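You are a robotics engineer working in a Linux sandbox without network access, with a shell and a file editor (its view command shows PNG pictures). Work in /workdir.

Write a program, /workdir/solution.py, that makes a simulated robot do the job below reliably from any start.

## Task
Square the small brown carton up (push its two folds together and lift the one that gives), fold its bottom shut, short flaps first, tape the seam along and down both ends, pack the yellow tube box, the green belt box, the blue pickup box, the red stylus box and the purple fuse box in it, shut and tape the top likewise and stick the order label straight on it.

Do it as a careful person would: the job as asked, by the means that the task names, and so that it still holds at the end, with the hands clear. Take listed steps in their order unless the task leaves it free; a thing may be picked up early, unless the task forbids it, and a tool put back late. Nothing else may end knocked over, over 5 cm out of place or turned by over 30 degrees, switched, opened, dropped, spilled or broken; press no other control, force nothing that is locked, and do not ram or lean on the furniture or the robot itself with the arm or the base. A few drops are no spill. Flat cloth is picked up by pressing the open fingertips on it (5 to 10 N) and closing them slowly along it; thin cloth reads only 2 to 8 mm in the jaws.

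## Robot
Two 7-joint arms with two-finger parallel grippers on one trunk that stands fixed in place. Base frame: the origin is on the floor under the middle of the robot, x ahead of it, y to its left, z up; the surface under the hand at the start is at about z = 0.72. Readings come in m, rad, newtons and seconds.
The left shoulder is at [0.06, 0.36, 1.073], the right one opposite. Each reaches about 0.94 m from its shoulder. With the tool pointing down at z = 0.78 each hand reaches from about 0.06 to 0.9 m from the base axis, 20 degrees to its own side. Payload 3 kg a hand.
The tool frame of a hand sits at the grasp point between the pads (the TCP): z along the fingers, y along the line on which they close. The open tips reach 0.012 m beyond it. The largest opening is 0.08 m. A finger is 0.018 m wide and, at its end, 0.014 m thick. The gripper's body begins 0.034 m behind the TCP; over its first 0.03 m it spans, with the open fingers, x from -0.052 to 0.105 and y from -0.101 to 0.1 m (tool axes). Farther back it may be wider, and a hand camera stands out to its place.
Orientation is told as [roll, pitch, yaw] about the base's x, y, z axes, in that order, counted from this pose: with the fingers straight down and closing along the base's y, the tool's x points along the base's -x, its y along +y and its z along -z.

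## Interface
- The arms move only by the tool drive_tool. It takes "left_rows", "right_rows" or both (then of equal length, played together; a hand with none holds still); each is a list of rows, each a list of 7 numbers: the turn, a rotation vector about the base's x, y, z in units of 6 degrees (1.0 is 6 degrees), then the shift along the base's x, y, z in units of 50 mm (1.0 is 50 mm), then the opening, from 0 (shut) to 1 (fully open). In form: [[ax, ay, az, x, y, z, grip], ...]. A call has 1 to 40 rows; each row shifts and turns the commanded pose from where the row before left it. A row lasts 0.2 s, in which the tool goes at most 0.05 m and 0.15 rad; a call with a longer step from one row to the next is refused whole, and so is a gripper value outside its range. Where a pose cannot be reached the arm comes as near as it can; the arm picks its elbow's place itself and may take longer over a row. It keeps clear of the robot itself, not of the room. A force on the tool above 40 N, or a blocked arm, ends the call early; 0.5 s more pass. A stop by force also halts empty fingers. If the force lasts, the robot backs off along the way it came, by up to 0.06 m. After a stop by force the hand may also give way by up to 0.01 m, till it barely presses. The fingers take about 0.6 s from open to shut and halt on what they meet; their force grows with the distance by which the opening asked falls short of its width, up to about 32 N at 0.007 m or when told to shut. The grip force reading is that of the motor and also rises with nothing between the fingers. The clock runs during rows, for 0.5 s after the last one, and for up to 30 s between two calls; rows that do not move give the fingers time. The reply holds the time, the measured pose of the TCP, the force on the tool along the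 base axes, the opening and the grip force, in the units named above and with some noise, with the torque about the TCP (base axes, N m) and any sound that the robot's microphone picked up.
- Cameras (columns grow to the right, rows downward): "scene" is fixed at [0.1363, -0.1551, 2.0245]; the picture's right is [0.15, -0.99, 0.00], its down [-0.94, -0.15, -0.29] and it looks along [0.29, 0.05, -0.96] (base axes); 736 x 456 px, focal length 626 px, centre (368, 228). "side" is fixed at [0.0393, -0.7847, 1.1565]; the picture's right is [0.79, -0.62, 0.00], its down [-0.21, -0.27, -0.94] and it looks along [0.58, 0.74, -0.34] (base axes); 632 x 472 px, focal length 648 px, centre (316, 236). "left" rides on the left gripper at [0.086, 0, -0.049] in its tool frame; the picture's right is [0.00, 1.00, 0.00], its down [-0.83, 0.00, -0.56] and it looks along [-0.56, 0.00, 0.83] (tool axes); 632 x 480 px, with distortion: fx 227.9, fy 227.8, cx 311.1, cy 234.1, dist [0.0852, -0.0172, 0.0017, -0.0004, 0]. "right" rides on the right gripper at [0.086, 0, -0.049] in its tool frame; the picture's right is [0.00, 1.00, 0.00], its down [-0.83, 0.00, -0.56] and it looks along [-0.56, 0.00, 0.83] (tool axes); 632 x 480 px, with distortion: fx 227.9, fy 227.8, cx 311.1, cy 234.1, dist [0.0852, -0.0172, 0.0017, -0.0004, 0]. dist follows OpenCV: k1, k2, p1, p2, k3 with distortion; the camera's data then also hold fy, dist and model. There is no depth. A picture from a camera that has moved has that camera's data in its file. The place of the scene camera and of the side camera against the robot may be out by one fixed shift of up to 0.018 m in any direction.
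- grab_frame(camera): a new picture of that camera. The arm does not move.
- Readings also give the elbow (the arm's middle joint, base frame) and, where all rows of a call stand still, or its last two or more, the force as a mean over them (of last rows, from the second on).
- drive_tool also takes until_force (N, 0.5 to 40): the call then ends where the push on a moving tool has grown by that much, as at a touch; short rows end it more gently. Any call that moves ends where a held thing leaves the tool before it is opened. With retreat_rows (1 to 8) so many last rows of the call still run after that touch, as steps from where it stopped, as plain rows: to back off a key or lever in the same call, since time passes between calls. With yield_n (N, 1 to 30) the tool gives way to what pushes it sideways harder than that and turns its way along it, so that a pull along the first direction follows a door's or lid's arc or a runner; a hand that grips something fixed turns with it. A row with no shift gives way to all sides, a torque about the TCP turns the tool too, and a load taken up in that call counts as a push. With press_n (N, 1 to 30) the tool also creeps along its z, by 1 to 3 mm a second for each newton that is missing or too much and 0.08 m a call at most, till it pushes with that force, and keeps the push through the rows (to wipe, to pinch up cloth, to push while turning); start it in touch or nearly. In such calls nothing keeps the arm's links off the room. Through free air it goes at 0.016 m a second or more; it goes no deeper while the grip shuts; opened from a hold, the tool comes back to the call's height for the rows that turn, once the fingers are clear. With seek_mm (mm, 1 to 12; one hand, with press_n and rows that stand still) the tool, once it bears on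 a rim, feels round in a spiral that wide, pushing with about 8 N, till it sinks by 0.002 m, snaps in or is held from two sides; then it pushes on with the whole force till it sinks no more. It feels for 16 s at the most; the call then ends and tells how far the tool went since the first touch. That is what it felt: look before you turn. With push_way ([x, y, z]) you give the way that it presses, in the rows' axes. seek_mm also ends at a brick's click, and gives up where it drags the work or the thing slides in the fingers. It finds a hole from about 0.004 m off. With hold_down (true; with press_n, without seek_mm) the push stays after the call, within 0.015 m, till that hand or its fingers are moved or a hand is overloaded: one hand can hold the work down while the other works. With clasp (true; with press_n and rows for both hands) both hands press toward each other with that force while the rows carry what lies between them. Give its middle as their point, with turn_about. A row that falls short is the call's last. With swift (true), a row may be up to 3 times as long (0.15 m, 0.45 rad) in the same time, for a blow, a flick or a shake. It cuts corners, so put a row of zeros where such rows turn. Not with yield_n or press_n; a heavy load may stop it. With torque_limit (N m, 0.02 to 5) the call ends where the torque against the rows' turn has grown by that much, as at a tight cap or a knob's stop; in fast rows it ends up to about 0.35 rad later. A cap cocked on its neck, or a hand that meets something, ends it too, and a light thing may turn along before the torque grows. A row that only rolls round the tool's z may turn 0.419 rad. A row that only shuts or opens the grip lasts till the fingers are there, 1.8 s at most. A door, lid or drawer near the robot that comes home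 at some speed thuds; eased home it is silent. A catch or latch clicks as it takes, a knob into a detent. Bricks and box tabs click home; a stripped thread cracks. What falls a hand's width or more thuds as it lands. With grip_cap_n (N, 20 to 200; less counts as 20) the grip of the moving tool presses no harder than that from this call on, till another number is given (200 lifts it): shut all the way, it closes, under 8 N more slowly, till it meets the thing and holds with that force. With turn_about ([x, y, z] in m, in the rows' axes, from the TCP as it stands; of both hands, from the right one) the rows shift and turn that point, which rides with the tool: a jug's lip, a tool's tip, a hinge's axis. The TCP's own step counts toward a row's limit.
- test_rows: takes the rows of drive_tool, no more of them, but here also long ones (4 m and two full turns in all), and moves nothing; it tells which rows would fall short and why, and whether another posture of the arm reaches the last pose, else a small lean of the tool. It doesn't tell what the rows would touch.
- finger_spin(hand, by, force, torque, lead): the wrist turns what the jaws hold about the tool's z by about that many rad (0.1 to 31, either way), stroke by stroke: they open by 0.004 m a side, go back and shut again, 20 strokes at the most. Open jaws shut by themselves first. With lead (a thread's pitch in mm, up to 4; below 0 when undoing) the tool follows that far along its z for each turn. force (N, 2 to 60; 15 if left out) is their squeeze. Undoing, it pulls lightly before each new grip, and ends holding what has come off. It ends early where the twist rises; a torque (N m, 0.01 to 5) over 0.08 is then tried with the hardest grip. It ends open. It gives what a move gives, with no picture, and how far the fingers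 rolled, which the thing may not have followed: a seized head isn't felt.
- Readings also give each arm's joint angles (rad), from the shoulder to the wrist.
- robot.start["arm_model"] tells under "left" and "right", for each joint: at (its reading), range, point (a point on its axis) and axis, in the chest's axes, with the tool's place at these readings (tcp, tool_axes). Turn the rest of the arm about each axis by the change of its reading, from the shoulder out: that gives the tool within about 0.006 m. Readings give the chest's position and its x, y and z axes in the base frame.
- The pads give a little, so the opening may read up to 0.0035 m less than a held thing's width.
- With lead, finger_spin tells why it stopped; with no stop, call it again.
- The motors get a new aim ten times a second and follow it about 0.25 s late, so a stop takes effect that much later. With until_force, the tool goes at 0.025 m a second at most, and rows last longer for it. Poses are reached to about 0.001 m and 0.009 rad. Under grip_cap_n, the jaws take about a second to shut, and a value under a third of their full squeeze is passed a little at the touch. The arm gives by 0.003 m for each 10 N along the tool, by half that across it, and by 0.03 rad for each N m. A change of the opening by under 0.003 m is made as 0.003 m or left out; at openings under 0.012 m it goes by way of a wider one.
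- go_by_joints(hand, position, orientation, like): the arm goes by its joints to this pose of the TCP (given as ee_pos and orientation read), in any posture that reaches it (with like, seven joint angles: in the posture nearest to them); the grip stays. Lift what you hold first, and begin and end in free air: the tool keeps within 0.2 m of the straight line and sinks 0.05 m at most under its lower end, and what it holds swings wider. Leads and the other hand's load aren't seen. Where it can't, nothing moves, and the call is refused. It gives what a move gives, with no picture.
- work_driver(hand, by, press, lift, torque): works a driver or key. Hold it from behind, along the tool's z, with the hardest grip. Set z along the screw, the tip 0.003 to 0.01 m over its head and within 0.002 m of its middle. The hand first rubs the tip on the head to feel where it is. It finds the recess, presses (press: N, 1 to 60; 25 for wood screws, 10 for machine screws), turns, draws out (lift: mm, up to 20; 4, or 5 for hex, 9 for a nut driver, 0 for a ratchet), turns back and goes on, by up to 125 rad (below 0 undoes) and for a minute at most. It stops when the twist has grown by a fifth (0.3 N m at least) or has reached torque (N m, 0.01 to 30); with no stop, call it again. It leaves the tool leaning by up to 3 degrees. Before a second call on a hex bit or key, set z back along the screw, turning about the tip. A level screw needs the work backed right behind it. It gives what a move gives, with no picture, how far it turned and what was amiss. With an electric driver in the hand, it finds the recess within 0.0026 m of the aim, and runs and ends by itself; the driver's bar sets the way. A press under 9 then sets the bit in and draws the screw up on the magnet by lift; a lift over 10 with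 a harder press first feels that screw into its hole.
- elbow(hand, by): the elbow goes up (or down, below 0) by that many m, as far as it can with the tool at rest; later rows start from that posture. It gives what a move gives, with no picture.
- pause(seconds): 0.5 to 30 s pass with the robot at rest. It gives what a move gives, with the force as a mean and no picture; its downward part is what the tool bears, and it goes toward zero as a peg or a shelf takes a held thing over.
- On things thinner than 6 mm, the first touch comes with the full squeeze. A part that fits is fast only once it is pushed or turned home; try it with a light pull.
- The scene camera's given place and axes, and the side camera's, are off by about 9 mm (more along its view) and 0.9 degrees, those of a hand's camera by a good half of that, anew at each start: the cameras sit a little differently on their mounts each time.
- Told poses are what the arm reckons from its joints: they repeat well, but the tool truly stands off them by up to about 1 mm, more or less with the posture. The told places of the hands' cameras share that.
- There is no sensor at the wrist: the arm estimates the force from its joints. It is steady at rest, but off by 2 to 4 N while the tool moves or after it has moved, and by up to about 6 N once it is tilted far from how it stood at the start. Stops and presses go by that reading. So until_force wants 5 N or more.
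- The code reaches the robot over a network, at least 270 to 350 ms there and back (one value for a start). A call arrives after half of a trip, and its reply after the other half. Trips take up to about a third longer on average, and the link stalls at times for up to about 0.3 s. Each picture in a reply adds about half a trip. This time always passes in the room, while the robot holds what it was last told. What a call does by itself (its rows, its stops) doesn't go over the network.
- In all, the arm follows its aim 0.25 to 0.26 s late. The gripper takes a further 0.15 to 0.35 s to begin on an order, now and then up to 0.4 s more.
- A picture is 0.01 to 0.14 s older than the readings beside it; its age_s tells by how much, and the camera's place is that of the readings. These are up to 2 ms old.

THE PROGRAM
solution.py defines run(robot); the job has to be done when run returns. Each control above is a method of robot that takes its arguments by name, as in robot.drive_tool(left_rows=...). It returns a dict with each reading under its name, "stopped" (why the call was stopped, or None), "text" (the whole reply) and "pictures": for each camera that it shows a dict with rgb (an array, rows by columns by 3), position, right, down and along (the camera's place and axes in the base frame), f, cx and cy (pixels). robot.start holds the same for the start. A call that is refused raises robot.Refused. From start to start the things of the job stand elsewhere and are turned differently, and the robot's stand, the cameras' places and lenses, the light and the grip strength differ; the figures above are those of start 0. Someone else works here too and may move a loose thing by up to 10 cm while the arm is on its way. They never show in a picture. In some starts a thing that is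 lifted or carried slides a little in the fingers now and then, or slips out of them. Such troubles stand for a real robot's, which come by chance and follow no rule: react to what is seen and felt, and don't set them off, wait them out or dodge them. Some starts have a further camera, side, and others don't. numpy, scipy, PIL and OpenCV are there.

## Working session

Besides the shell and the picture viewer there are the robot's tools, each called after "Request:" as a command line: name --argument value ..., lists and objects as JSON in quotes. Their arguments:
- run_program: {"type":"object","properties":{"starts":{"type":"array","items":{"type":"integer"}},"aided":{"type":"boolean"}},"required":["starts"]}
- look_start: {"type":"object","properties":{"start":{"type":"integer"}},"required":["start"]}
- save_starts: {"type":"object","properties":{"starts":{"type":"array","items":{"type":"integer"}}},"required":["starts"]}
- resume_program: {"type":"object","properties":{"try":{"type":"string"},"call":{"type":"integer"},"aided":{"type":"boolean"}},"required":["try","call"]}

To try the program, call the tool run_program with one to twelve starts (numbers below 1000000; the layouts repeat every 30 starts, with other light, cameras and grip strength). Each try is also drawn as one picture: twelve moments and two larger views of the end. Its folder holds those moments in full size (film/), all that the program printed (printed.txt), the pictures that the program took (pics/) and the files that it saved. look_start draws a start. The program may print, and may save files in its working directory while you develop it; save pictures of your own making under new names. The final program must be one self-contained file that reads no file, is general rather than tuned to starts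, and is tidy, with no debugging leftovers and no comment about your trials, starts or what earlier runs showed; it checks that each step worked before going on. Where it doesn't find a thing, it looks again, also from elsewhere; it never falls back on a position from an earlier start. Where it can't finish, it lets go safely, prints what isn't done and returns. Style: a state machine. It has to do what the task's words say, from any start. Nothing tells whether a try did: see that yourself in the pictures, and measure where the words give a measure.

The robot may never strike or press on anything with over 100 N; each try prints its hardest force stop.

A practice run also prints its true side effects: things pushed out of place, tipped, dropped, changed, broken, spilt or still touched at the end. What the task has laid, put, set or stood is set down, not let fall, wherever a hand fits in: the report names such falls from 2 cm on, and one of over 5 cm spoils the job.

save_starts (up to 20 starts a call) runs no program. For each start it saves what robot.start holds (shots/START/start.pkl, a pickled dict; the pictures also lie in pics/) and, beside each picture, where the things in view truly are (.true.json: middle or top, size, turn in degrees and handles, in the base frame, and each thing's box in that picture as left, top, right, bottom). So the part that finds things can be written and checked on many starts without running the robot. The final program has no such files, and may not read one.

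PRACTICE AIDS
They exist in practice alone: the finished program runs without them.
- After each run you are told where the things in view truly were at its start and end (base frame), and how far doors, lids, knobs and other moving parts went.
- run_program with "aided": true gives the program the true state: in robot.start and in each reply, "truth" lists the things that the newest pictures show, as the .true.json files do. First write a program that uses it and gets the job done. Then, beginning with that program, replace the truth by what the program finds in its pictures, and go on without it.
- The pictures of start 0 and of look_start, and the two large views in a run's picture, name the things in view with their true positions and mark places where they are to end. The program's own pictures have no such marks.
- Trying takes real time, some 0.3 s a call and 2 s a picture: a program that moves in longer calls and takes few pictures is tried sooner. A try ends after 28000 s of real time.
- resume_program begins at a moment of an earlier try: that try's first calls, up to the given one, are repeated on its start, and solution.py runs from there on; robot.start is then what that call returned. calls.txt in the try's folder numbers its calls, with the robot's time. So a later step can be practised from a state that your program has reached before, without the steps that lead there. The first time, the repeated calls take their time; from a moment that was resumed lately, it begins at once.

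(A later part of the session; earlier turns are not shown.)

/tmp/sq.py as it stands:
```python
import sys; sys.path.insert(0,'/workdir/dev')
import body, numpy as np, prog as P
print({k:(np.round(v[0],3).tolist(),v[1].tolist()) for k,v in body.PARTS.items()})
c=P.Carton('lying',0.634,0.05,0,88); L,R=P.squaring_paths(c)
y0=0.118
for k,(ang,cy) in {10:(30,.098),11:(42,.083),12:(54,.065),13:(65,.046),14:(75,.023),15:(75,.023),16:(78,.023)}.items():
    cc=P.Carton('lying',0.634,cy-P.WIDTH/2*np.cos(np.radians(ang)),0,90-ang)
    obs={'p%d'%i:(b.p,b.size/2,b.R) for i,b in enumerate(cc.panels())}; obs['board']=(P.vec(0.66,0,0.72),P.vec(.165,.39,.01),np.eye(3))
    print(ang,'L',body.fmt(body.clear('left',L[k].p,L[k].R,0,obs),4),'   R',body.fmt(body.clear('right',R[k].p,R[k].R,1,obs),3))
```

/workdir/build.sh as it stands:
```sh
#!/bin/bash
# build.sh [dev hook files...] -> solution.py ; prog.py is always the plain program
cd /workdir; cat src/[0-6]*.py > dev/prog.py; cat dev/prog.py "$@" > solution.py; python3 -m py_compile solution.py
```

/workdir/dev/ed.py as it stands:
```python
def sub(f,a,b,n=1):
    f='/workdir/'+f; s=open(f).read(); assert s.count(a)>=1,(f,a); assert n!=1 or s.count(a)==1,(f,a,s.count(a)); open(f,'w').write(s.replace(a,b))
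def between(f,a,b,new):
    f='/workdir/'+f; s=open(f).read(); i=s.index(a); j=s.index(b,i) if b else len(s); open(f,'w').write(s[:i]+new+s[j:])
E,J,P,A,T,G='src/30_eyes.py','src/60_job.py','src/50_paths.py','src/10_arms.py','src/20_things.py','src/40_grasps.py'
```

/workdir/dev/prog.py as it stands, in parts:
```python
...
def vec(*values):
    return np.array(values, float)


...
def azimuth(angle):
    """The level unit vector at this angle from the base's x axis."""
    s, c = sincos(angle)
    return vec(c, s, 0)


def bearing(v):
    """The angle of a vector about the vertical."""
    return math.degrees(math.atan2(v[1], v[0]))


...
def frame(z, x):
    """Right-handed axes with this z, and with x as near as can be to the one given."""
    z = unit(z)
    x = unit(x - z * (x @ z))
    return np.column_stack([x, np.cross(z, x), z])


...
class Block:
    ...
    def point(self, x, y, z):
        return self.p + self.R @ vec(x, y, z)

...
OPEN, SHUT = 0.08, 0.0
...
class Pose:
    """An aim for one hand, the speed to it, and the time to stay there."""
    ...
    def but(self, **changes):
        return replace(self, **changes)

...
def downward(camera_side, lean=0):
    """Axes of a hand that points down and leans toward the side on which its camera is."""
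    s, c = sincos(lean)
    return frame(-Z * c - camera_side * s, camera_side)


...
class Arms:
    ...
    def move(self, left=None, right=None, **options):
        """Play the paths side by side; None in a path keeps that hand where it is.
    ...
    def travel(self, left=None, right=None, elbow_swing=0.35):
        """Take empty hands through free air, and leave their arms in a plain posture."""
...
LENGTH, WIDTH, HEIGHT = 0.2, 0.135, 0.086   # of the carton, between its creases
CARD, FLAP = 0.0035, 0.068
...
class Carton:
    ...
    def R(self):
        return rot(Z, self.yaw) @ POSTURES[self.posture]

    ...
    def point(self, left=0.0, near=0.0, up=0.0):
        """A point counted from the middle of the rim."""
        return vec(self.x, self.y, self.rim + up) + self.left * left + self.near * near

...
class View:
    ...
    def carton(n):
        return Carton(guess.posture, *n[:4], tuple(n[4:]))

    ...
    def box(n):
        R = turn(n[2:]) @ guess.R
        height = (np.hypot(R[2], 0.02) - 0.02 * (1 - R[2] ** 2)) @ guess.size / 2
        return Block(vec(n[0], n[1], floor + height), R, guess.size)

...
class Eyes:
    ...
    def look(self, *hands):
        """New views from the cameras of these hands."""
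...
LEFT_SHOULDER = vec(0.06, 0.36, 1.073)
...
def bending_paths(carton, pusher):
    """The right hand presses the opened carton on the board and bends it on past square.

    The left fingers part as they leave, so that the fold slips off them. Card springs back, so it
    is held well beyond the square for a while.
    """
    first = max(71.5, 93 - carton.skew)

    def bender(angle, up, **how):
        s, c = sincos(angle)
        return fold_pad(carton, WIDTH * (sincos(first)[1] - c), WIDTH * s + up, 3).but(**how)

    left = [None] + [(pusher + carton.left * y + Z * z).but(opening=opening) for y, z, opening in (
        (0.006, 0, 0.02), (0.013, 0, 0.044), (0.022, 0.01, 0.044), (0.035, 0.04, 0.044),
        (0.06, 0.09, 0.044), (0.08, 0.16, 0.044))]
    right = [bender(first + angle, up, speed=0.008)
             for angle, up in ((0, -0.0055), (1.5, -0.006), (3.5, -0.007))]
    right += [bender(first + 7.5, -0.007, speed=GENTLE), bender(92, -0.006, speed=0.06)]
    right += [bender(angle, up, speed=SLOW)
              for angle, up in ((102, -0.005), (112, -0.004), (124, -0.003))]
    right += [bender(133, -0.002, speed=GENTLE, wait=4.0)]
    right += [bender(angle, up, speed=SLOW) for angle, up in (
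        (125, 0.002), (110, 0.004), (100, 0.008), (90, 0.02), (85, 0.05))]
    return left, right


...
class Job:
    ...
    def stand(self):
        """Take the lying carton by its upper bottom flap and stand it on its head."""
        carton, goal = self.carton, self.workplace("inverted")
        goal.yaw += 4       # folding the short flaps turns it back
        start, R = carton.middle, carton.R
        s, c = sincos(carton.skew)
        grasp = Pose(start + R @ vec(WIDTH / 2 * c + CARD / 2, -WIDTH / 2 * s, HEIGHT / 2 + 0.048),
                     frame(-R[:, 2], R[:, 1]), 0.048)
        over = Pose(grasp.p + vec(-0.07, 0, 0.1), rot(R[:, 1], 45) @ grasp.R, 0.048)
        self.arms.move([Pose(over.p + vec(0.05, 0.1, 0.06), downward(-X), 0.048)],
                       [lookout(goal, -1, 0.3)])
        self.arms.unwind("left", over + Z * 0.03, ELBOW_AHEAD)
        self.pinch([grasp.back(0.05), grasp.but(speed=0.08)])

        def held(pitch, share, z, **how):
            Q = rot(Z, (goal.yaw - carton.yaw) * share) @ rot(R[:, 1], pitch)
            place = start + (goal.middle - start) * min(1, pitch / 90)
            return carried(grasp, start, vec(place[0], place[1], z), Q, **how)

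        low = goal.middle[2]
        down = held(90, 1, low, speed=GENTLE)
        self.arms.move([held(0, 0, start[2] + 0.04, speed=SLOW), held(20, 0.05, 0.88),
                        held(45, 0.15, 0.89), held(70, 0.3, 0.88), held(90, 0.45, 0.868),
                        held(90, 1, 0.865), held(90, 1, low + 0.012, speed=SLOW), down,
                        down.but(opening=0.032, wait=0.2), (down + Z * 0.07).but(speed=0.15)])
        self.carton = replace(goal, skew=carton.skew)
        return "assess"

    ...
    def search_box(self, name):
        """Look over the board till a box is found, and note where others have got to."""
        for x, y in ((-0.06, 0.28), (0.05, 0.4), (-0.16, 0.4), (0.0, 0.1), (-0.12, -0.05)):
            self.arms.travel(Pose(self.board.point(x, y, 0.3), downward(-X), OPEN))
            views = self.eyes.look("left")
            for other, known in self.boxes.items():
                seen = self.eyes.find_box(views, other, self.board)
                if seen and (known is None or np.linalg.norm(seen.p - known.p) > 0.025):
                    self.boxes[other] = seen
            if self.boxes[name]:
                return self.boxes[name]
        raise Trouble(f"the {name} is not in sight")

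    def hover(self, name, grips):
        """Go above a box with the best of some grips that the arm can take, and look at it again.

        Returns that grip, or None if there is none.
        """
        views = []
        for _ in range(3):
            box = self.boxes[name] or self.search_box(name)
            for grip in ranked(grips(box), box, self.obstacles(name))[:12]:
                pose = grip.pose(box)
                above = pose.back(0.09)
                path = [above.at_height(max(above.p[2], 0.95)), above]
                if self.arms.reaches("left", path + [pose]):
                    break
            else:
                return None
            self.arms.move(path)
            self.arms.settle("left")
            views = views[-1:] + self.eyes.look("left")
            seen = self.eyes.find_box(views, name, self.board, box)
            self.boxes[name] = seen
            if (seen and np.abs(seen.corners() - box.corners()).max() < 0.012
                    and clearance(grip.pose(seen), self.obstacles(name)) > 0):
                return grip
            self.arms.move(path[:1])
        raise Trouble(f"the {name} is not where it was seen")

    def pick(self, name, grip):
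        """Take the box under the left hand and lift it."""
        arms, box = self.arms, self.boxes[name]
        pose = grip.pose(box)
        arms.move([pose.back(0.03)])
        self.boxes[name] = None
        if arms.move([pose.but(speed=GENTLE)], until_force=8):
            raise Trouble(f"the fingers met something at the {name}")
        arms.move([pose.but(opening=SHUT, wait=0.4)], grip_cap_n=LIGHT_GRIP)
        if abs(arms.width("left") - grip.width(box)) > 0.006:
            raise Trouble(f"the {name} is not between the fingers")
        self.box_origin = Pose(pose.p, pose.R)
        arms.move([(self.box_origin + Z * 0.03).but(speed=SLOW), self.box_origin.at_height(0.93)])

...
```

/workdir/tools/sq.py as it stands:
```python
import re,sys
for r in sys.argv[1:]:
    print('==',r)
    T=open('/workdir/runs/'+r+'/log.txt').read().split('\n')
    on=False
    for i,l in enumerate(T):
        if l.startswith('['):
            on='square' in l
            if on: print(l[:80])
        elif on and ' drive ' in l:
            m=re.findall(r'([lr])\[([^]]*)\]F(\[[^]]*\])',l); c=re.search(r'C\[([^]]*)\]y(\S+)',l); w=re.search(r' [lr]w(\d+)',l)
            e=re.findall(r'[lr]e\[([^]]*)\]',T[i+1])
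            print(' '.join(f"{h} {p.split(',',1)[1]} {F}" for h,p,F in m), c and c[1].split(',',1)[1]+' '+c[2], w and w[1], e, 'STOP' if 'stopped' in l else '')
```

```bash
cd /workdir; python3 tools/sq.py 108_start4029 108_start5028 108_start5029 | cut -c1-150 | grep -v "^\[" | awk 'NR%1==0' | head -70
cat > /tmp/e1.py <<'E'
exec(open('/workdir/dev/ed.py').read())
sub(J,'''        for x, y in ((-0.06, 0.28), (0.05, 0.4), (-0.16, 0.4), (0.0, 0.1), (-0.12, -0.05)):
            self.arms.travel(Pose(self.board.point(x, y, 0.3), downward(-X), OPEN))
            views = self.eyes.look("left")
''','''        self.visits["search"] += 1
        z = 0.26 + 0.02 * (self.visits["search"] * 2 % 3)       # not from the same place as before
        for x, y in ((-0.06, 0.26), (0.05, 0.38), (-0.16, 0.38), (0.0, 0.1), (-0.12, -0.05)):
            views = []
            for aside in (0.0, 0.08):
                self.arms.travel(Pose(self.board.point(x, y + aside, z), downward(-X), OPEN))
                views += self.eyes.look("left")
''')
sub(J,'''        arms, box = self.arms, self.boxes[name]
        way = azimuth(bearing(LEFT_SHOULDER - box.p))
''','''        arms, box = self.arms, self.boxes[name]
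        self.boxes[name] = None
        way = azimuth(bearing(LEFT_SHOULDER - box.p))
''')
sub(J,'''        arms.move(path)
        self.boxes[name] = None
        arms.move([(touch''','''        arms.move(path)
        arms.move([(touch''')
sub(J,'''        grasp = Pose(start + R @ vec(WIDTH / 2 * c + CARD / 2, -WIDTH / 2 * s, HEIGHT / 2 + 0.048),
                     frame(-R[:, 2], R[:, 1]), 0.048)
''','''        room = math.hypot(carton.x - 0.41, carton.y + 0.36)     # between wrist and right arm
        along = np.clip(0.245 - room, 0, 0.065) - WIDTH / 2 * s
        grasp = Pose(start + R @ vec(WIDTH / 2 * c + CARD / 2, along, HEIGHT / 2 + 0.048),
                     frame(-R[:, 2], R[:, 1]), 0.048)
''')
sub(P,'''    left = [None] + [(pusher + carton.left * y + Z * z).but(opening=opening) for y, z, opening in (
        (0.006, 0, 0.02), (0.013, 0, 0.044), (0.022, 0.01, 0.044), (0.035, 0.04, 0.044),
        (0.06, 0.09, 0.044), (0.08, 0.16, 0.044))]
''','''    left = [(pusher + carton.left * y + Z * z).but(opening=opening) for y, z, opening in (
        (0.0015, 0, 0.016), (0.006, 0, 0.03), (0.013, 0, 0.044), (0.022, 0.01, 0.044),
        (0.035, 0.04, 0.044), (0.06, 0.09, 0.044), (0.08, 0.16, 0.044))]
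''')
E
python3 /tmp/e1.py
cat > dev/h_o6.py <<'E'

STOP_AT=('fold_short',None); MAX_TROUBLES=2
_bp=bending_paths
def bending_paths(*a,**k):
    global STEPWISE
    STEPWISE=('square',); return _bp(*a,**k)
_op=opening_paths
def opening_paths(*a,**k):
    global STEPWISE
    STEPWISE=(); return _op(*a,**k)
E
cat > dev/h_o7.py <<'E'

STOP_AT=('fold_long',None); MAX_TROUBLES=2
E
./build.sh dev/h_log.py dev/h_cmp.py dev/h_o6.py
```

```text
== 108_start4029
l 0.0297,0.7449 [1,0,1] r -0.2871,0.7591 [2,1,-1] -0.083,0.732 -90t0 2 ['-0.6,-0.8,0.4', '-1.6,-0.3,1.3'] 
l 0.0246,0.7452 [-2,21,6] r -0.2814,0.7591 [0,-21,-1] -0.084,0.732 -90t0 2 ['0.6,9.1,0.7', '-0.6,-9.6,1.3'] 
l -0.0431,0.7486 [2,10,-1] r -0.2843,0.8721 [-1,-6,5] -0.158,0.738 -90t4 66 [] 
l -0.0619,0.7487 [1,8,0] r -0.2844,0.8804 [0,-4,5] -0.177,0.739 -90t4 75 ['0.6,2.3,0.3', '-0.1,-1.8,3.4'] 
r -0.2817,0.878 [-3,-8,16] -0.177,0.737 -90t3 74 ['0.1,-2.6,7.9'] 
l -0.0597,0.7497 [1,1,0] r -0.2777,0.8754 [0,-6,8] -0.175,0.732 -90t0 72 ['-0.9,-1.5,1.3', '0.2,-2.0,4.7'] 
l -0.0525,0.75 [0,1,0] r -0.2738,0.8766 [0,-5,11] -0.174,0.732 -90t0 73 ['-0.5,-1.3,1.6', '0.3,-2.6,5.6'] 
l -0.0429,0.7592 [0,1,0] r -0.2638,0.8792 [-1,-4,11] -0.174,0.732 -90t0 78 ['-0.9,-0.7,0.8', '0.2,-1.8,6.1'] 
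l -0.0312,0.7893 [1,1,-1] r -0.2319,0.8826 [1,-3,9] -0.174,0.732 -90t0 91 ['-1.0,-2.0,0.9', '0.2,-0.4,6.1'] 
l -0.0052,0.8389 [1,1,-1] r -0.2078,0.8803 [2,0,10] -0.174,0.732 -90t0 101 ['-0.6,-1.0,0.5', '0.3,0.4,5.7'] 
l 0.0142,0.9094 [1,2,0] r -0.1847,0.8739 [2,1,7] -0.174,0.732 -90t0 112 ['-0.6,-1.6,1.0', '-0.2,1.0,5.2'] 
r -0.1591,0.8607 [0,3,6] -0.174,0.732 -90t0 124 ['0.2,1.6,4.2'] 
r -0.1429,0.8467 [2,0,2] -0.175,0.732 -90t0 134 ['-0.5,1.3,2.4'] 
r -0.1588,0.8609 [2,-1,-1] -0.175,0.732 -90t0 125 ['-1.3,-0.0,0.7'] 
r -0.1906,0.8792 [1,1,-3] -0.175,0.732 -90t0 109 ['-1.8,-0.5,0.8'] 
r -0.2128,0.889 [0,-1,-2] -0.175,0.732 -90t0 89 ['-1.7,-0.0,0.5'] 
r -0.2363,0.9028 [2,-1,-2] -0.175,0.732 -90t0 88 ['-1.1,-0.1,0.2'] 
r -0.2485,0.9329 [2,0,-2] -0.175,0.732 -90t0 88 ['-1.7,-0.5,0.8'] 
== 108_start5028
l 0.0312,0.7453 [0,0,1] r -0.285,0.7556 [0,-1,0] -0.082,0.732 -90t0 2 ['0.0,0.3,0.8', '-0.9,1.3,-1.0'] 
l 0.0271,0.7441 [-1,23,4] r -0.2785,0.7567 [-2,-23,-1] -0.081,0.732 -90t0 2 ['2.2,11.2,-0.4', '-0.1,-7.2,0.1'] 
l -0.0342,0.7482 [0,14,0] r -0.2827,0.8663 [1,-8,6] -0.148,0.738 -91t3 61 [] 
l -0.0585,0.7479 [2,11,0] r -0.283,0.8786 [1,-5,6] -0.173,0.738 -91t4 73 ['2.3,5.3,-0.5', '0.2,-0.8,1.6'] 
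r -0.2796,0.8769 [-8,-12,26] -0.174,0.737 -90t3 73 ['1.2,-1.0,6.8'] 
l -0.0582,0.7491 [1,1,1] r -0.2762,0.875 [0,-7,15] -0.173,0.732 -90t0 72 ['0.8,-0.4,0.7', '1.8,-0.9,4.3'] 
l -0.0507,0.7493 [0,0,2] r -0.2714,0.8765 [-1,-8,18] -0.173,0.732 -90t0 74 ['0.6,0.1,0.9', '1.7,-0.7,5.5'] 
l -0.0417,0.7582 [0,-1,2] r -0.2627,0.8788 [0,-7,18] -0.173,0.732 -90t0 77 ['0.3,0.1,-0.2', '1.6,-1.2,5.7'] 
l -0.0283,0.7887 [0,0,0] r -0.2301,0.882 [1,-4,17] -0.173,0.732 -90t0 91 ['0.7,0.5,0.3', '1.7,1.0,5.5'] 
l -0.0034,0.8382 [1,1,1] r -0.2059,0.8797 [1,0,14] -0.173,0.732 -90t0 102 ['-0.2,0.4,-0.2', '1.8,1.8,5.1'] 
l 0.0147,0.909 [0,1,1] r -0.1828,0.873 [3,3,12] -0.173,0.732 -90t0 112 ['1.3,-1.5,0.6', '0.9,2.4,4.3'] 
r -0.1574,0.8598 [4,3,8] -0.173,0.732 -90t0 124 ['0.7,2.9,3.3'] 
r -0.1424,0.8441 [1,-1,0] -0.171,0.732 -90t0 134 ['-1.3,1.3,-0.2'] 
r -0.1572,0.8591 [0,-1,0] -0.171,0.732 -90t0 125 ['-1.3,1.2,-1.1'] 
r -0.1887,0.8774 [0,-1,-1] -0.171,0.732 -90t0 108 ['-0.7,0.9,-1.0'] 
r -0.2109,0.8874 [1,0,0] -0.171,0.732 -90t0 90 ['-0.9,1.4,-1.1'] 
r -0.234,0.9015 [0,0,1] -0.171,0.732 -90t0 88 ['-0.6,1.8,-1.1'] 
r -0.2463,0.9311 [1,0,0] -0.171,0.732 -90t0 88 ['-0.4,1.3,-1.0'] 
== 108_start5029
l 0.1806,0.7439 [0,2,0] r -0.1375,0.7587 [0,-1,2] 0.068,0.732 -90t0 2 ['0.1,-0.3,-0.6', '-1.2,-1.2,0.7'] 
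l 0.1743,0.7438 [0,22,3] r -0.1308,0.7584 [0,-20,4] 0.066,0.732 -90t0 2 ['0.2,8.4,-0.7', '-1.1,-9.5,0.4'] 
l 0.1066,0.7472 [0,10,-2] r -0.1345,0.871 [-2,-6,8] -0.008,0.737 -90t3 65 [] 
l 0.0893,0.7478 [-1,9,-2] r -0.1338,0.8795 [-1,-5,7] -0.025,0.738 -90t4 73 ['1.6,3.1,-0.6', '-0.1,-1.6,2.5'] 
r -0.1314,0.8773 [-3,-10,16] -0.026,0.737 -90t3 73 ['-0.0,-2.8,7.2'] 
l 0.0916,0.7486 [0,1,-2] r -0.1279,0.8743 [-2,-6,10] -0.023,0.732 -90t0 70 ['0.2,-0.6,0.2', '-0.4,-2.7,3.6'] 
l 0.0981,0.7478 [0,-1,-1] r -0.1231,0.8757 [-1,-8,14] -0.023,0.732 -90t0 72 ['0.2,-1.1,-0.6', '-0.2,-2.4,4.7'] 
l 0.1072,0.7576 [0,0,-2] r -0.1137,0.8784 [-2,-7,13] -0.023,0.732 -90t0 76 ['0.1,-1.0,-0.8', '-0.2,-2.2,5.3'] 
l 0.12,0.7873 [0,-1,-2] r -0.0824,0.8822 [-1,-2,15] -0.022,0.732 -90t0 90 ['0.0,-1.2,-1.1', '-0.3,-1.4,5.7'] 
l 0.1453,0.8375 [0,-1,-2] r -0.0577,0.8802 [2,0,12] -0.022,0.732 -90t0 100 ['-0.5,-0.9,-0.9', '-0.1,-0.0,5.6'] 
l 0.1653,0.9074 [0,0,-2] r -0.0333,0.8736 [0,2,11] -0.023,0.732 -90t0 111 ['0.2,-0.9,-1.0', '-0.5,1.9,4.9'] 
r -0.0089,0.8617 [-2,5,12] -0.023,0.732 -90t0 123 ['-0.4,1.4,5.2'] 
r 0.0053,0.845 [-1,-2,1] -0.023,0.732 -90t0 134 ['-1.6,-1.0,0.7'] 
r -0.0088,0.8609 [-2,-1,1] -0.022,0.732 -91t0 124 ['-1.3,-0.5,0.7'] 
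r -0.04,0.879 [0,-2,0] -0.022,0.732 -91t0 108 ['-1.3,-0.4,0.6'] 
r -0.0633,0.8883 [1,-1,1] -0.022,0.732 -91t0 88 ['-1.2,-1.0,-0.2'] 
r -0.0864,0.9026 [1,0,1] -0.022,0.732 -91t0 87 ['-1.4,-0.6,0.0'] 
r -0.0983,0.9326 [0,0,0] -0.022,0.732 -91t0 87 ['-0.8,-0.8,0.5'] 
```

Request:
run_program --starts '[5028,4029,5029,7020,7026,7038]' --aided true

```text
start 5028: the program ran to its end; ended at 105 s after 40 calls; force stops 0; side effects: none; picture: runs/109_start5028/film.png
truly, at the start (base frame, m): small brown carton middle [0.485, -0.082, 0.732], turned -90.0 degrees; yellow tube box middle [0.635, 0.105, 0.747], turned -90.0 degrees; small brown carton inside top [0.448, -0.083, 0.801], turned -90.0 degrees; green belt box middle [0.555, 0.105, 0.741], turned -90.0 degrees; blue pickup box middle [0.4, 0.169, 0.747], turned -16.0 degrees; red stylus box middle [0.719, 0.081, 0.733], turned -126.0 degrees; purple fuse box middle [0.384, 0.066, 0.741], turned -66.0 degrees; order label middle [0.573, -0.408, 0.805], turned -90.0 degrees; small brown carton back top flap middle [0.563, -0.217, 0.74], turned to 0.0 degrees (shut 90.0, open 0.0); small brown carton back wall middle [0.485, -0.217, 0.74], turned to 178.0 degrees (shut 90.0, open 0.0); carton leaflet middle [0.783, -0.2, 0.853], turned -90.0 degrees; packing job board middle [0.51, -0.2, 0.725], turned -90.0 degrees; label feeder middle [0.611, -0.408, 0.767], turned -90.0 degrees; small brown carton front top flap middle [0.563, -0.082, 0.732], turned to 0.0 degrees (shut 90.0, open 0.0); small brown carton back bottom flap middle [0.407, -0.217, 0.74], turned to 0.0 degrees (shut 90.0, open 0.0); small brown carton left top flap middle [0.559, -0.05, 0.738], turned to 0.0 degrees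 (shut 90.0, open 0.0)
truly, at the end (base frame, m): small brown carton middle [0.505, -0.186, 0.841], turned 26.0 degrees; yellow tube box middle [0.635, 0.105, 0.747], turned -90.0 degrees; small brown carton inside top [0.474, -0.124, 0.879], turned 26.0 degrees; green belt box middle [0.555, 0.105, 0.741], turned -90.0 degrees; blue pickup box middle [0.4, 0.169, 0.747], turned -16.0 degrees; red stylus box middle [0.719, 0.081, 0.733], turned -126.0 degrees; purple fuse box middle [0.384, 0.066, 0.741], turned -66.0 degrees; order label middle [0.573, -0.408, 0.805], turned -90.0 degrees; small brown carton back bottom flap middle [0.46, -0.055, 0.919], turned to -0.3 degrees (shut 90.0, open 0.0); small brown carton front bottom flap middle [0.505, -0.186, 0.919], turned to 0.2 degrees (shut 90.0, open 0.0); small brown carton right bottom flap middle [0.574, -0.076, 0.915], turned to -0.0 degrees (shut 90.0, open 0.0); small brown carton left bottom flap middle [0.391, -0.166, 0.915], turned to 0.0 degrees (shut 90.0, open 0.0); small brown carton back wall middle [0.46, -0.055, 0.841], turned to 97.7 degrees (shut 90.0, open 0.0); small brown carton right wall middle [0.574, -0.075, 0.841], turned to 82.3 degrees (shut 90.0, open 0.0); small brown carton left wall middle [0.391, -0.166, 0.841], turned to 82.3 degrees (shut 90.0, open 0.0); small brown carton back top flap middle [0.46, -0.055, 0.764], turned to 0.0 degrees (shut 90.0, open 0.0)
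truly, parts that move: small brown carton back top flap turns from 90 (shut) to 0 (open) degrees: 0 at the start, 0 to 0 on the way, 0 at the end; small brown carton back wall turns from 90 (shut) to 0 (open) degrees: 178 at the start, 46.1 to 178 on the way, 97.7 at the end; small brown carton front top flap turns from 90 (shut) to 0 (open) degrees: 0 at the start, 0 to 0 on the way, 0 at the end; small brown carton back bottom flap turns from 90 (shut) to 0 (open) degrees: 0 at the start, -0.3 to 0.1 on the way, -0.3 at the end; small brown carton left top flap turns from 90 (shut) to 0 (open) degrees: 0 at the start, 0 to 0 on the way, 0 at the end; small brown carton left bottom flap turns from 90 (shut) to 0 (open) degrees: 0 at the start, 0 to 0 on the way, 0 at the end; small brown carton left wall turns from 90 (shut) to 0 (open) degrees: 2 at the start, 2 to 133.9 on the way, 82.3 at the end; small brown carton right wall turns from 90 (shut) to 0 (open) degrees: 2 at the start, 2 to 133.9 on the way, 82.3 at the end

start 4029: the program ran to its end; ended at 159 s after 56 calls; force stops 0; side effects: none; picture: runs/109_start4029/film.png
truly, at the start (base frame, m): small brown carton middle [0.535, -0.082, 0.732], turned -90.0 degrees; yellow tube box middle [0.685, 0.105, 0.747], turned -90.0 degrees; small brown carton inside top [0.498, -0.083, 0.801], turned -90.0 degrees; green belt box middle [0.767, 0.079, 0.736], turned 135.0 degrees; blue pickup box middle [0.504, 0.203, 0.744], turned -12.0 degrees; red stylus box middle [0.691, -0.089, 0.743], turned -75.0 degrees; purple fuse box middle [0.44, 0.105, 0.741], turned -90.0 degrees; order label middle [0.623, -0.408, 0.805], turned -90.0 degrees; small brown carton back wall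 middle [0.535, -0.217, 0.74], turned to 178.0 degrees (shut 90.0, open 0.0); small brown carton back bottom flap middle [0.457, -0.217, 0.74], turned to 0.0 degrees (shut 90.0, open 0.0); small brown carton right wall middle [0.535, -0.25, 0.734], turned to 2.0 degrees (shut 90.0, open 0.0); small brown carton right bottom flap middle [0.461, -0.25, 0.734], turned to -0.0 degrees (shut 90.0, open 0.0); small brown carton back top flap middle [0.613, -0.217, 0.74], turned to 0.0 degrees (shut 90.0, open 0.0); packing job board middle [0.56, -0.2, 0.725], turned -90.0 degrees; small brown carton right top flap middle [0.609, -0.25, 0.734], turned to -0.0 degrees (shut 90.0, open 0.0); small brown carton front bottom flap middle [0.457, -0.082, 0.732], turned to 0.0 degrees (shut 90.0, open 0.0)
truly, at the end (base frame, m): small brown carton middle [0.529, -0.187, 0.841], turned 20.0 degrees; yellow tube box middle [0.685, 0.105, 0.747], turned -90.0 degrees; small brown carton inside top [0.505, -0.122, 0.879], turned 20.0 degrees; green belt box middle [0.767, 0.079, 0.736], turned 135.0 degrees; blue pickup box middle [0.504, 0.203, 0.744], turned -11.0 degrees; red stylus box middle [0.586, 0.138, 0.743], turned 0.0 degrees; purple fuse box middle [0.44, 0.105, 0.741], turned -90.0 degrees; order label middle [0.623, -0.408, 0.805], turned -90.0 degrees; small brown carton back bottom flap middle [0.496, -0.052, 0.919], turned to -0.4 degrees (shut 90.0, open 0.0); small brown carton front bottom flap middle [0.529, -0.187, 0.919], turned to 0.2 degrees (shut 90.0, open 0.0); small brown carton right bottom flap middle [0.608, -0.085, 0.915], turned to 0.0 degrees (shut 90.0, open 0.0); small brown carton left bottom flap middle [0.417, -0.155, 0.915], turned to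 0.0 degrees (shut 90.0, open 0.0); small brown carton back wall middle [0.496, -0.053, 0.841], turned to 96.6 degrees (shut 90.0, open 0.0); small brown carton right wall middle [0.608, -0.085, 0.841], turned to 83.4 degrees (shut 90.0, open 0.0); small brown carton left wall middle [0.417, -0.155, 0.841], turned to 83.4 degrees (shut 90.0, open 0.0); small brown carton back top flap middle [0.496, -0.053, 0.764], turned to 0.1 degrees (shut 90.0, open 0.0)
truly, parts that move: small brown carton back wall turns from 90 (shut) to 0 (open) degrees: 178 at the start, 45.3 to 178 on the way, 96.6 at the end; small brown carton back bottom flap turns from 90 (shut) to 0 (open) degrees: 0 at the start, -0.4 to 0.3 on the way, -0.4 at the end; small brown carton right wall turns from 90 (shut) to 0 (open) degrees: 2 at the start, 2 to 134.7 on the way, 83.4 at the end; small brown carton right bottom flap turns from 90 (shut) to 0 (open) degrees: -0 at the start, -0 to -0 on the way, 0 at the end; small brown carton back top flap turns from 90 (shut) to 0 (open) degrees: 0 at the start, 0 to 0.1 on the way, 0.1 at the end; small brown carton right top flap turns from 90 (shut) to 0 (open) degrees: -0 at the start, -0 to -0 on the way, 0 at the end; small brown carton front bottom flap turns from 90 (shut) to 0 (open) degrees: 0 at the start, 0 to 0.2 on the way, 0.2 at the end; small brown carton left bottom flap turns from 90 (shut) to 0 (open) degrees: 0 at the start, 0 to 0 on the way, 0 at the end

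start 5029: the program ran to its end; ended at 188 s after 81 calls; force stops 0; side effects: none; picture: runs/109_start5029/film.png
truly, at the start (base frame, m): small brown carton middle [0.485, 0.068, 0.732], turned -90.0 degrees; yellow tube box middle [0.635, 0.255, 0.747], turned -90.0 degrees; small brown carton inside top [0.448, 0.067, 0.801], turned -90.0 degrees; green belt box middle [0.716, 0.251, 0.731], turned 174.0 degrees; blue pickup box middle [0.39, 0.348, 0.745], turned 95.0 degrees; red stylus box middle [0.64, -0.009, 0.743], turned 28.0 degrees; purple fuse box middle [0.383, 0.217, 0.741], turned 101.0 degrees; order label middle [0.573, -0.258, 0.805], turned -90.0 degrees; small brown carton back bottom flap middle [0.407, -0.067, 0.74], turned to 0.0 degrees (shut 90.0, open 0.0); small brown carton back wall middle [0.485, -0.067, 0.74], turned to 178.0 degrees (shut 90.0, open 0.0); small brown carton right bottom flap middle [0.411, -0.1, 0.734], turned to -0.0 degrees (shut 90.0, open 0.0); small brown carton right wall middle [0.485, -0.1, 0.734], turned to 2.0 degrees (shut 90.0, open 0.0); small brown carton front bottom flap middle [0.407, 0.068, 0.732], turned to 0.0 degrees (shut 90.0, open 0.0); packing job board middle [0.51, -0.05, 0.725], turned -90.0 degrees; small brown carton left bottom flap middle [0.411, 0.1, 0.738], turned to 0.0 degrees (shut 90.0, open 0.0); small brown carton back top flap middle [0.563, -0.067, 0.74], turned to 0.0 degrees (shut 90.0, open 0.0)
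truly, at the end (base frame, m): small brown carton middle [0.505, -0.036, 0.841], turned 26.0 degrees; yellow tube box middle [0.635, 0.255, 0.747], turned -90.0 degrees; small brown carton inside top [0.474, 0.026, 0.879], turned 26.0 degrees; green belt box middle [0.716, 0.251, 0.731], turned 174.0 degrees; blue pickup box middle [0.389, 0.348, 0.745], turned 94.0 degrees; red stylus box middle [0.534, 0.25, 0.743], turned -89.0 degrees; purple fuse box middle [0.383, 0.217, 0.741], turned 101.0 degrees; order label middle [0.573, -0.258, 0.805], turned -90.0 degrees; small brown carton back bottom flap middle [0.457, 0.095, 0.919], turned to -0.2 degrees (shut 90.0, open 0.0); small brown carton front bottom flap middle [0.505, -0.036, 0.919], turned to 0.3 degrees (shut 90.0, open 0.0); small brown carton right bottom flap middle [0.572, 0.074, 0.915], turned to -0.0 degrees (shut 90.0, open 0.0); small brown carton left bottom flap middle [0.39, -0.016, 0.915], turned to 0.0 degrees (shut 90.0, open 0.0); small brown carton back wall middle [0.457, 0.094, 0.841], turned to 96.5 degrees (shut 90.0, open 0.0); small brown carton right wall middle [0.572, 0.075, 0.841], turned to 83.5 degrees (shut 90.0, open 0.0); small brown carton left wall middle [0.39, -0.016, 0.841], turned to 83.5 degrees (shut 90.0, open 0.0); small brown carton back top flap middle [0.457, 0.094, 0.764], turned to 0.1 degrees (shut 90.0, open 0.0)
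truly, parts that move: small brown carton back bottom flap turns from 90 (shut) to 0 (open) degrees: 0 at the start, -0.2 to 0.3 on the way, -0.2 at the end; small brown carton back wall turns from 90 (shut) to 0 (open) degrees: 178 at the start, 45.4 to 178 on the way, 96.5 at the end; small brown carton right bottom flap turns from 90 (shut) to 0 (open) degrees: -0 at the start, -0 to -0 on the way, -0 at the end; small brown carton right wall turns from 90 (shut) to 0 (open) degrees: 2 at the start, 2 to 134.6 on the way, 83.5 at the end; small brown carton front bottom flap turns from 90 (shut) to 0 (open) degrees: 0 at the start, 0 to 0.3 on the way, 0.3 at the end; small brown carton left bottom flap turns from 90 (shut) to 0 (open) degrees: 0 at the start, 0 to 0 on the way, 0 at the end; small brown carton back top flap turns from 90 (shut) to 0 (open) degrees: 0 at the start, 0 to 0.1 on the way, 0.1 at the end; small brown carton left wall turns from 90 (shut) to 0 (open) degrees: 2 at the start, 2 to 134.6 on the way, 83.5 at the end
In 'clear': stopped in row 6 (left hand): the held thing left the tool; the commanded pose is now the measured one

start 7020: the program ran to its end; ended at 115 s after 40 calls; force stops 0; side effects: none; picture: runs/109_start7020/film.png
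truly, at the start (base frame, m): small brown carton middle [0.528, -0.084, 0.732], turned -90.0 degrees; yellow tube box middle [0.679, 0.102, 0.747], turned -90.0 degrees; small brown carton inside top [0.491, -0.084, 0.801], turned -90.0 degrees; green belt box middle [0.599, 0.103, 0.741], turned -90.0 degrees; blue pickup box middle [0.514, 0.148, 0.747], turned -90.0 degrees; red stylus box middle [0.513, 0.068, 0.743], turned -90.0 degrees; purple fuse box middle [0.434, 0.104, 0.741], turned -90.0 degrees; order label middle [0.614, -0.41, 0.805], turned -90.0 degrees; small brown carton back wall middle [0.527, -0.219, 0.74], turned to 178.0 degrees (shut 90.0, open 0.0); small brown carton back bottom flap middle [0.449, -0.219, 0.74], turned to 0.0 degrees (shut 90.0, open 0.0); small brown carton right wall middle [0.527, -0.252, 0.734], turned to 2.0 degrees (shut 90.0, open 0.0); small brown carton right bottom flap middle [0.453, -0.251, 0.734], turned to -0.0 degrees (shut 90.0, open 0.0); small brown carton back top flap middle [0.604, -0.22, 0.74], turned to 0.0 degrees (shut 90.0, open 0.0); packing job board middle [0.552, -0.202, 0.725], turned -90.0 degrees; small brown carton right top flap middle [0.6, -0.252, 0.734], turned to -0.0 degrees (shut 90.0, open 0.0); small brown carton front bottom flap middle [0.45, -0.084, 0.732], turned to 0.0 degrees (shut 90.0, open 0.0)
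truly, at the end (base frame, m): small brown carton middle [0.527, -0.191, 0.841], turned 21.0 degrees; yellow tube box middle [0.679, 0.102, 0.747], turned -90.0 degrees; small brown carton inside top [0.503, -0.126, 0.879], turned 21.0 degrees; green belt box middle [0.599, 0.103, 0.741], turned -90.0 degrees; blue pickup box middle [0.514, 0.148, 0.747], turned -90.0 degrees; red stylus box middle [0.513, 0.068, 0.743], turned -90.0 degrees; purple fuse box middle [0.434, 0.104, 0.741], turned -90.0 degrees; order label middle [0.614, -0.41, 0.805], turned -90.0 degrees; small brown carton back bottom flap middle [0.493, -0.056, 0.919], turned to -0.1 degrees (shut 90.0, open 0.0); small brown carton front bottom flap middle [0.527, -0.191, 0.919], turned to 0.3 degrees (shut 90.0, open 0.0); small brown carton right bottom flap middle [0.606, -0.088, 0.915], turned to -0.0 degrees (shut 90.0, open 0.0); small brown carton left bottom flap middle [0.415, -0.159, 0.915], turned to 0.0 degrees (shut 90.0, open 0.0); small brown carton back wall middle [0.493, -0.056, 0.841], turned to 96.9 degrees (shut 90.0, open 0.0); small brown carton right wall middle [0.606, -0.088, 0.841], turned to 83.1 degrees (shut 90.0, open 0.0); small brown carton left wall middle [0.415, -0.159, 0.841], turned to 83.1 degrees (shut 90.0, open 0.0); small brown carton back top flap middle [0.493, -0.056, 0.764], turned to 0.0 degrees (shut 90.0, open 0.0)
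truly, parts that move: small brown carton back wall turns from 90 (shut) to 0 (open) degrees: 178 at the start, 46.1 to 178 on the way, 96.9 at the end; small brown carton back bottom flap turns from 90 (shut) to 0 (open) degrees: 0 at the start, -0.1 to 0 on the way, -0.1 at the end; small brown carton right wall turns from 90 (shut) to 0 (open) degrees: 2 at the start, 2 to 133.9 on the way, 83.1 at the end; small brown carton right bottom flap turns from 90 (shut) to 0 (open) degrees: -0 at the start, -0 to -0 on the way, -0 at the end; small brown carton back top flap turns from 90 (shut) to 0 (open) degrees: 0 at the start, 0 to 0 on the way, 0 at the end; small brown carton right top flap turns from 90 (shut) to 0 (open) degrees: -0 at the start, -0 to -0 on the way, -0 at the end; small brown carton front bottom flap turns from 90 (shut) to 0 (open) degrees: 0 at the start, 0 to 0.3 on the way, 0.3 at the end; small brown carton left wall turns from 90 (shut) to 0 (open) degrees: 2 at the start, 2 to 133.9 on the way, 83.1 at the end

start 7026: the program ran to its end; ended at 108 s after 40 calls; force stops 0; side effects: none; picture: runs/109_start7026/film.png
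truly, at the start (base frame, m): small brown carton middle [0.635, -0.082, 0.732], turned -90.0 degrees; yellow tube box middle [0.854, 0.085, 0.742], turned 112.0 degrees; small brown carton inside top [0.598, -0.083, 0.801], turned -90.0 degrees; green belt box middle [0.705, 0.105, 0.741], turned -90.0 degrees; blue pickup box middle [0.819, 0.2, 0.745], turned 20.0 degrees; red stylus box middle [0.62, 0.07, 0.743], turned -90.0 degrees; purple fuse box middle [0.554, 0.093, 0.741], turned 40.0 degrees; order label middle [0.723, -0.408, 0.805], turned -90.0 degrees; small brown carton back bottom flap middle [0.557, -0.217, 0.74], turned to 0.0 degrees (shut 90.0, open 0.0); small brown carton right bottom flap middle [0.561, -0.25, 0.734], turned to -0.0 degrees (shut 90.0, open 0.0); small brown carton back wall middle [0.635, -0.217, 0.74], turned to 178.0 degrees (shut 90.0, open 0.0); small brown carton right wall middle [0.635, -0.25, 0.734], turned to 2.0 degrees (shut 90.0, open 0.0); small brown carton front bottom flap middle [0.557, -0.082, 0.732], turned to 0.0 degrees (shut 90.0, open 0.0); small brown carton left bottom flap middle [0.561, -0.05, 0.738], turned to 0.0 degrees (shut 90.0, open 0.0); packing job board middle [0.66, -0.2, 0.725], turned -90.0 degrees; small brown carton left wall middle [0.635, -0.05, 0.738], turned to 2.0 degrees (shut 90.0, open 0.0)
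truly, at the end (base frame, m): small brown carton middle [0.597, -0.187, 0.841], turned 4.0 degrees; yellow tube box middle [0.854, 0.085, 0.742], turned 111.0 degrees; small brown carton inside top [0.592, -0.118, 0.879], turned 4.0 degrees; green belt box middle [0.705, 0.105, 0.741], turned -90.0 degrees; blue pickup box middle [0.819, 0.2, 0.745], turned 20.0 degrees; red stylus box middle [0.62, 0.07, 0.743], turned -90.0 degrees; purple fuse box middle [0.554, 0.093, 0.741], turned 40.0 degrees; order label middle [0.723, -0.408, 0.805], turned -90.0 degrees; small brown carton back bottom flap middle [0.605, -0.048, 0.919], turned to -0.7 degrees (shut 90.0, open 0.0); small brown carton front bottom flap middle [0.597, -0.187, 0.919], turned to 0.0 degrees (shut 90.0, open 0.0); small brown carton right bottom flap middle [0.702, -0.112, 0.915], turned to -0.0 degrees (shut 90.0, open 0.0); small brown carton left bottom flap middle [0.499, -0.124, 0.915], turned to 0.0 degrees (shut 90.0, open 0.0); small brown carton back wall middle [0.605, -0.049, 0.841], turned to 97.3 degrees (shut 90.0, open 0.0); small brown carton right wall middle [0.702, -0.111, 0.841], turned to 82.7 degrees (shut 90.0, open 0.0); small brown carton left wall middle [0.499, -0.124, 0.841], turned to 82.7 degrees (shut 90.0, open 0.0); small brown carton back top flap middle [0.605, -0.049, 0.764], turned to 0.1 degrees (shut 90.0, open 0.0)
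truly, parts that move: small brown carton back bottom flap turns from 90 (shut) to 0 (open) degrees: 0 at the start, -0.7 to 0 on the way, -0.7 at the end; small brown carton right bottom flap turns from 90 (shut) to 0 (open) degrees: -0 at the start, -0 to -0 on the way, -0 at the end; small brown carton back wall turns from 90 (shut) to 0 (open) degrees: 178 at the start, 46.8 to 178 on the way, 97.3 at the end; small brown carton right wall turns from 90 (shut) to 0 (open) degrees: 2 at the start, 2 to 133.2 on the way, 82.7 at the end; small brown carton front bottom flap turns from 90 (shut) to 0 (open) degrees: 0 at the start, 0 to 0 on the way, 0 at the end; small brown carton left bottom flap turns from 90 (shut) to 0 (open) degrees: 0 at the start, 0 to 0 on the way, 0 at the end; small brown carton left wall turns from 90 (shut) to 0 (open) degrees: 2 at the start, 2 to 133.2 on the way, 82.7 at the end; small brown carton left top flap turns from 90 (shut) to 0 (open) degrees: 0 at the start, 0 to 0 on the way, 0 at the end

start 7038: the program ran to its end; ended at 140 s after 56 calls; force stops 0; side effects: none; picture: runs/109_start7038/film.png
truly, at the start (base frame, m): small brown carton middle [0.485, -0.082, 0.732], turned -90.0 degrees; yellow tube box middle [0.635, 0.105, 0.747], turned -90.0 degrees; small brown carton inside top [0.448, -0.083, 0.801], turned -90.0 degrees; green belt box middle [0.555, 0.105, 0.741], turned -90.0 degrees; blue pickup box middle [0.4, 0.169, 0.747], turned -16.0 degrees; red stylus box middle [0.719, 0.081, 0.733], turned -126.0 degrees; purple fuse box middle [0.384, 0.066, 0.741], turned -66.0 degrees; order label middle [0.573, -0.408, 0.805], turned -90.0 degrees; small brown carton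 back wall middle [0.485, -0.217, 0.74], turned to 178.0 degrees (shut 90.0, open 0.0); small brown carton back top flap middle [0.563, -0.217, 0.74], turned to 0.0 degrees (shut 90.0, open 0.0); small brown carton back bottom flap middle [0.407, -0.217, 0.74], turned to 0.0 degrees (shut 90.0, open 0.0); packing job board middle [0.51, -0.2, 0.725], turned -90.0 degrees; label feeder middle [0.611, -0.408, 0.767], turned -90.0 degrees; small brown carton front top flap middle [0.563, -0.082, 0.732], turned to 0.0 degrees (shut 90.0, open 0.0); small brown carton left wall middle [0.485, -0.05, 0.738], turned to 2.0 degrees (shut 90.0, open 0.0); small brown carton front bottom flap middle [0.407, -0.082, 0.732], turned to 0.0 degrees (shut 90.0, open 0.0)
truly, at the end (base frame, m): small brown carton middle [0.506, -0.183, 0.841], turned 26.0 degrees; yellow tube box middle [0.635, 0.105, 0.747], turned -90.0 degrees; small brown carton inside top [0.476, -0.121, 0.879], turned 26.0 degrees; green belt box middle [0.555, 0.105, 0.741], turned -90.0 degrees; blue pickup box middle [0.4, 0.169, 0.747], turned -16.0 degrees; red stylus box middle [0.719, 0.081, 0.733], turned -126.0 degrees; purple fuse box middle [0.4, 0.261, 0.731], turned -90.0 degrees; order label middle [0.573, -0.408, 0.805], turned -90.0 degrees; small brown carton back bottom flap middle [0.459, -0.052, 0.919], turned to -0.8 degrees (shut 90.0, open 0.0); small brown carton front bottom flap middle [0.506, -0.183, 0.919], turned to 0.3 degrees (shut 90.0, open 0.0); small brown carton right bottom flap middle [0.574, -0.073, 0.915], turned to -0.0 degrees (shut 90.0, open 0.0); small brown carton left bottom flap middle [0.392, -0.163, 0.915], turned to 0.0 degrees (shut 90.0, open 0.0); small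 brown carton back wall middle [0.46, -0.053, 0.841], turned to 96.9 degrees (shut 90.0, open 0.0); small brown carton right wall middle [0.574, -0.073, 0.841], turned to 83.1 degrees (shut 90.0, open 0.0); small brown carton left wall middle [0.392, -0.163, 0.841], turned to 83.1 degrees (shut 90.0, open 0.0); small brown carton back top flap middle [0.46, -0.053, 0.764], turned to 0.0 degrees (shut 90.0, open 0.0)
truly, parts that move: small brown carton back wall turns from 90 (shut) to 0 (open) degrees: 178 at the start, 46.3 to 178 on the way, 96.9 at the end; small brown carton back top flap turns from 90 (shut) to 0 (open) degrees: 0 at the start, 0 to 0 on the way, 0 at the end; small brown carton back bottom flap turns from 90 (shut) to 0 (open) degrees: 0 at the start, -0.8 to 0 on the way, -0.8 at the end; small brown carton front top flap turns from 90 (shut) to 0 (open) degrees: 0 at the start, 0 to 0 on the way, 0 at the end; small brown carton left wall turns from 90 (shut) to 0 (open) degrees: 2 at the start, 2 to 133.7 on the way, 83.1 at the end; small brown carton front bottom flap turns from 90 (shut) to 0 (open) degrees: 0 at the start, 0 to 0.3 on the way, 0.3 at the end; small brown carton left bottom flap turns from 90 (shut) to 0 (open) degrees: 0 at the start, 0 to 0 on the way, 0 at the end; small brown carton left top flap turns from 90 (shut) to 0 (open) degrees: 0 at the start, 0 to 0 on the way, 0 at the end
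```

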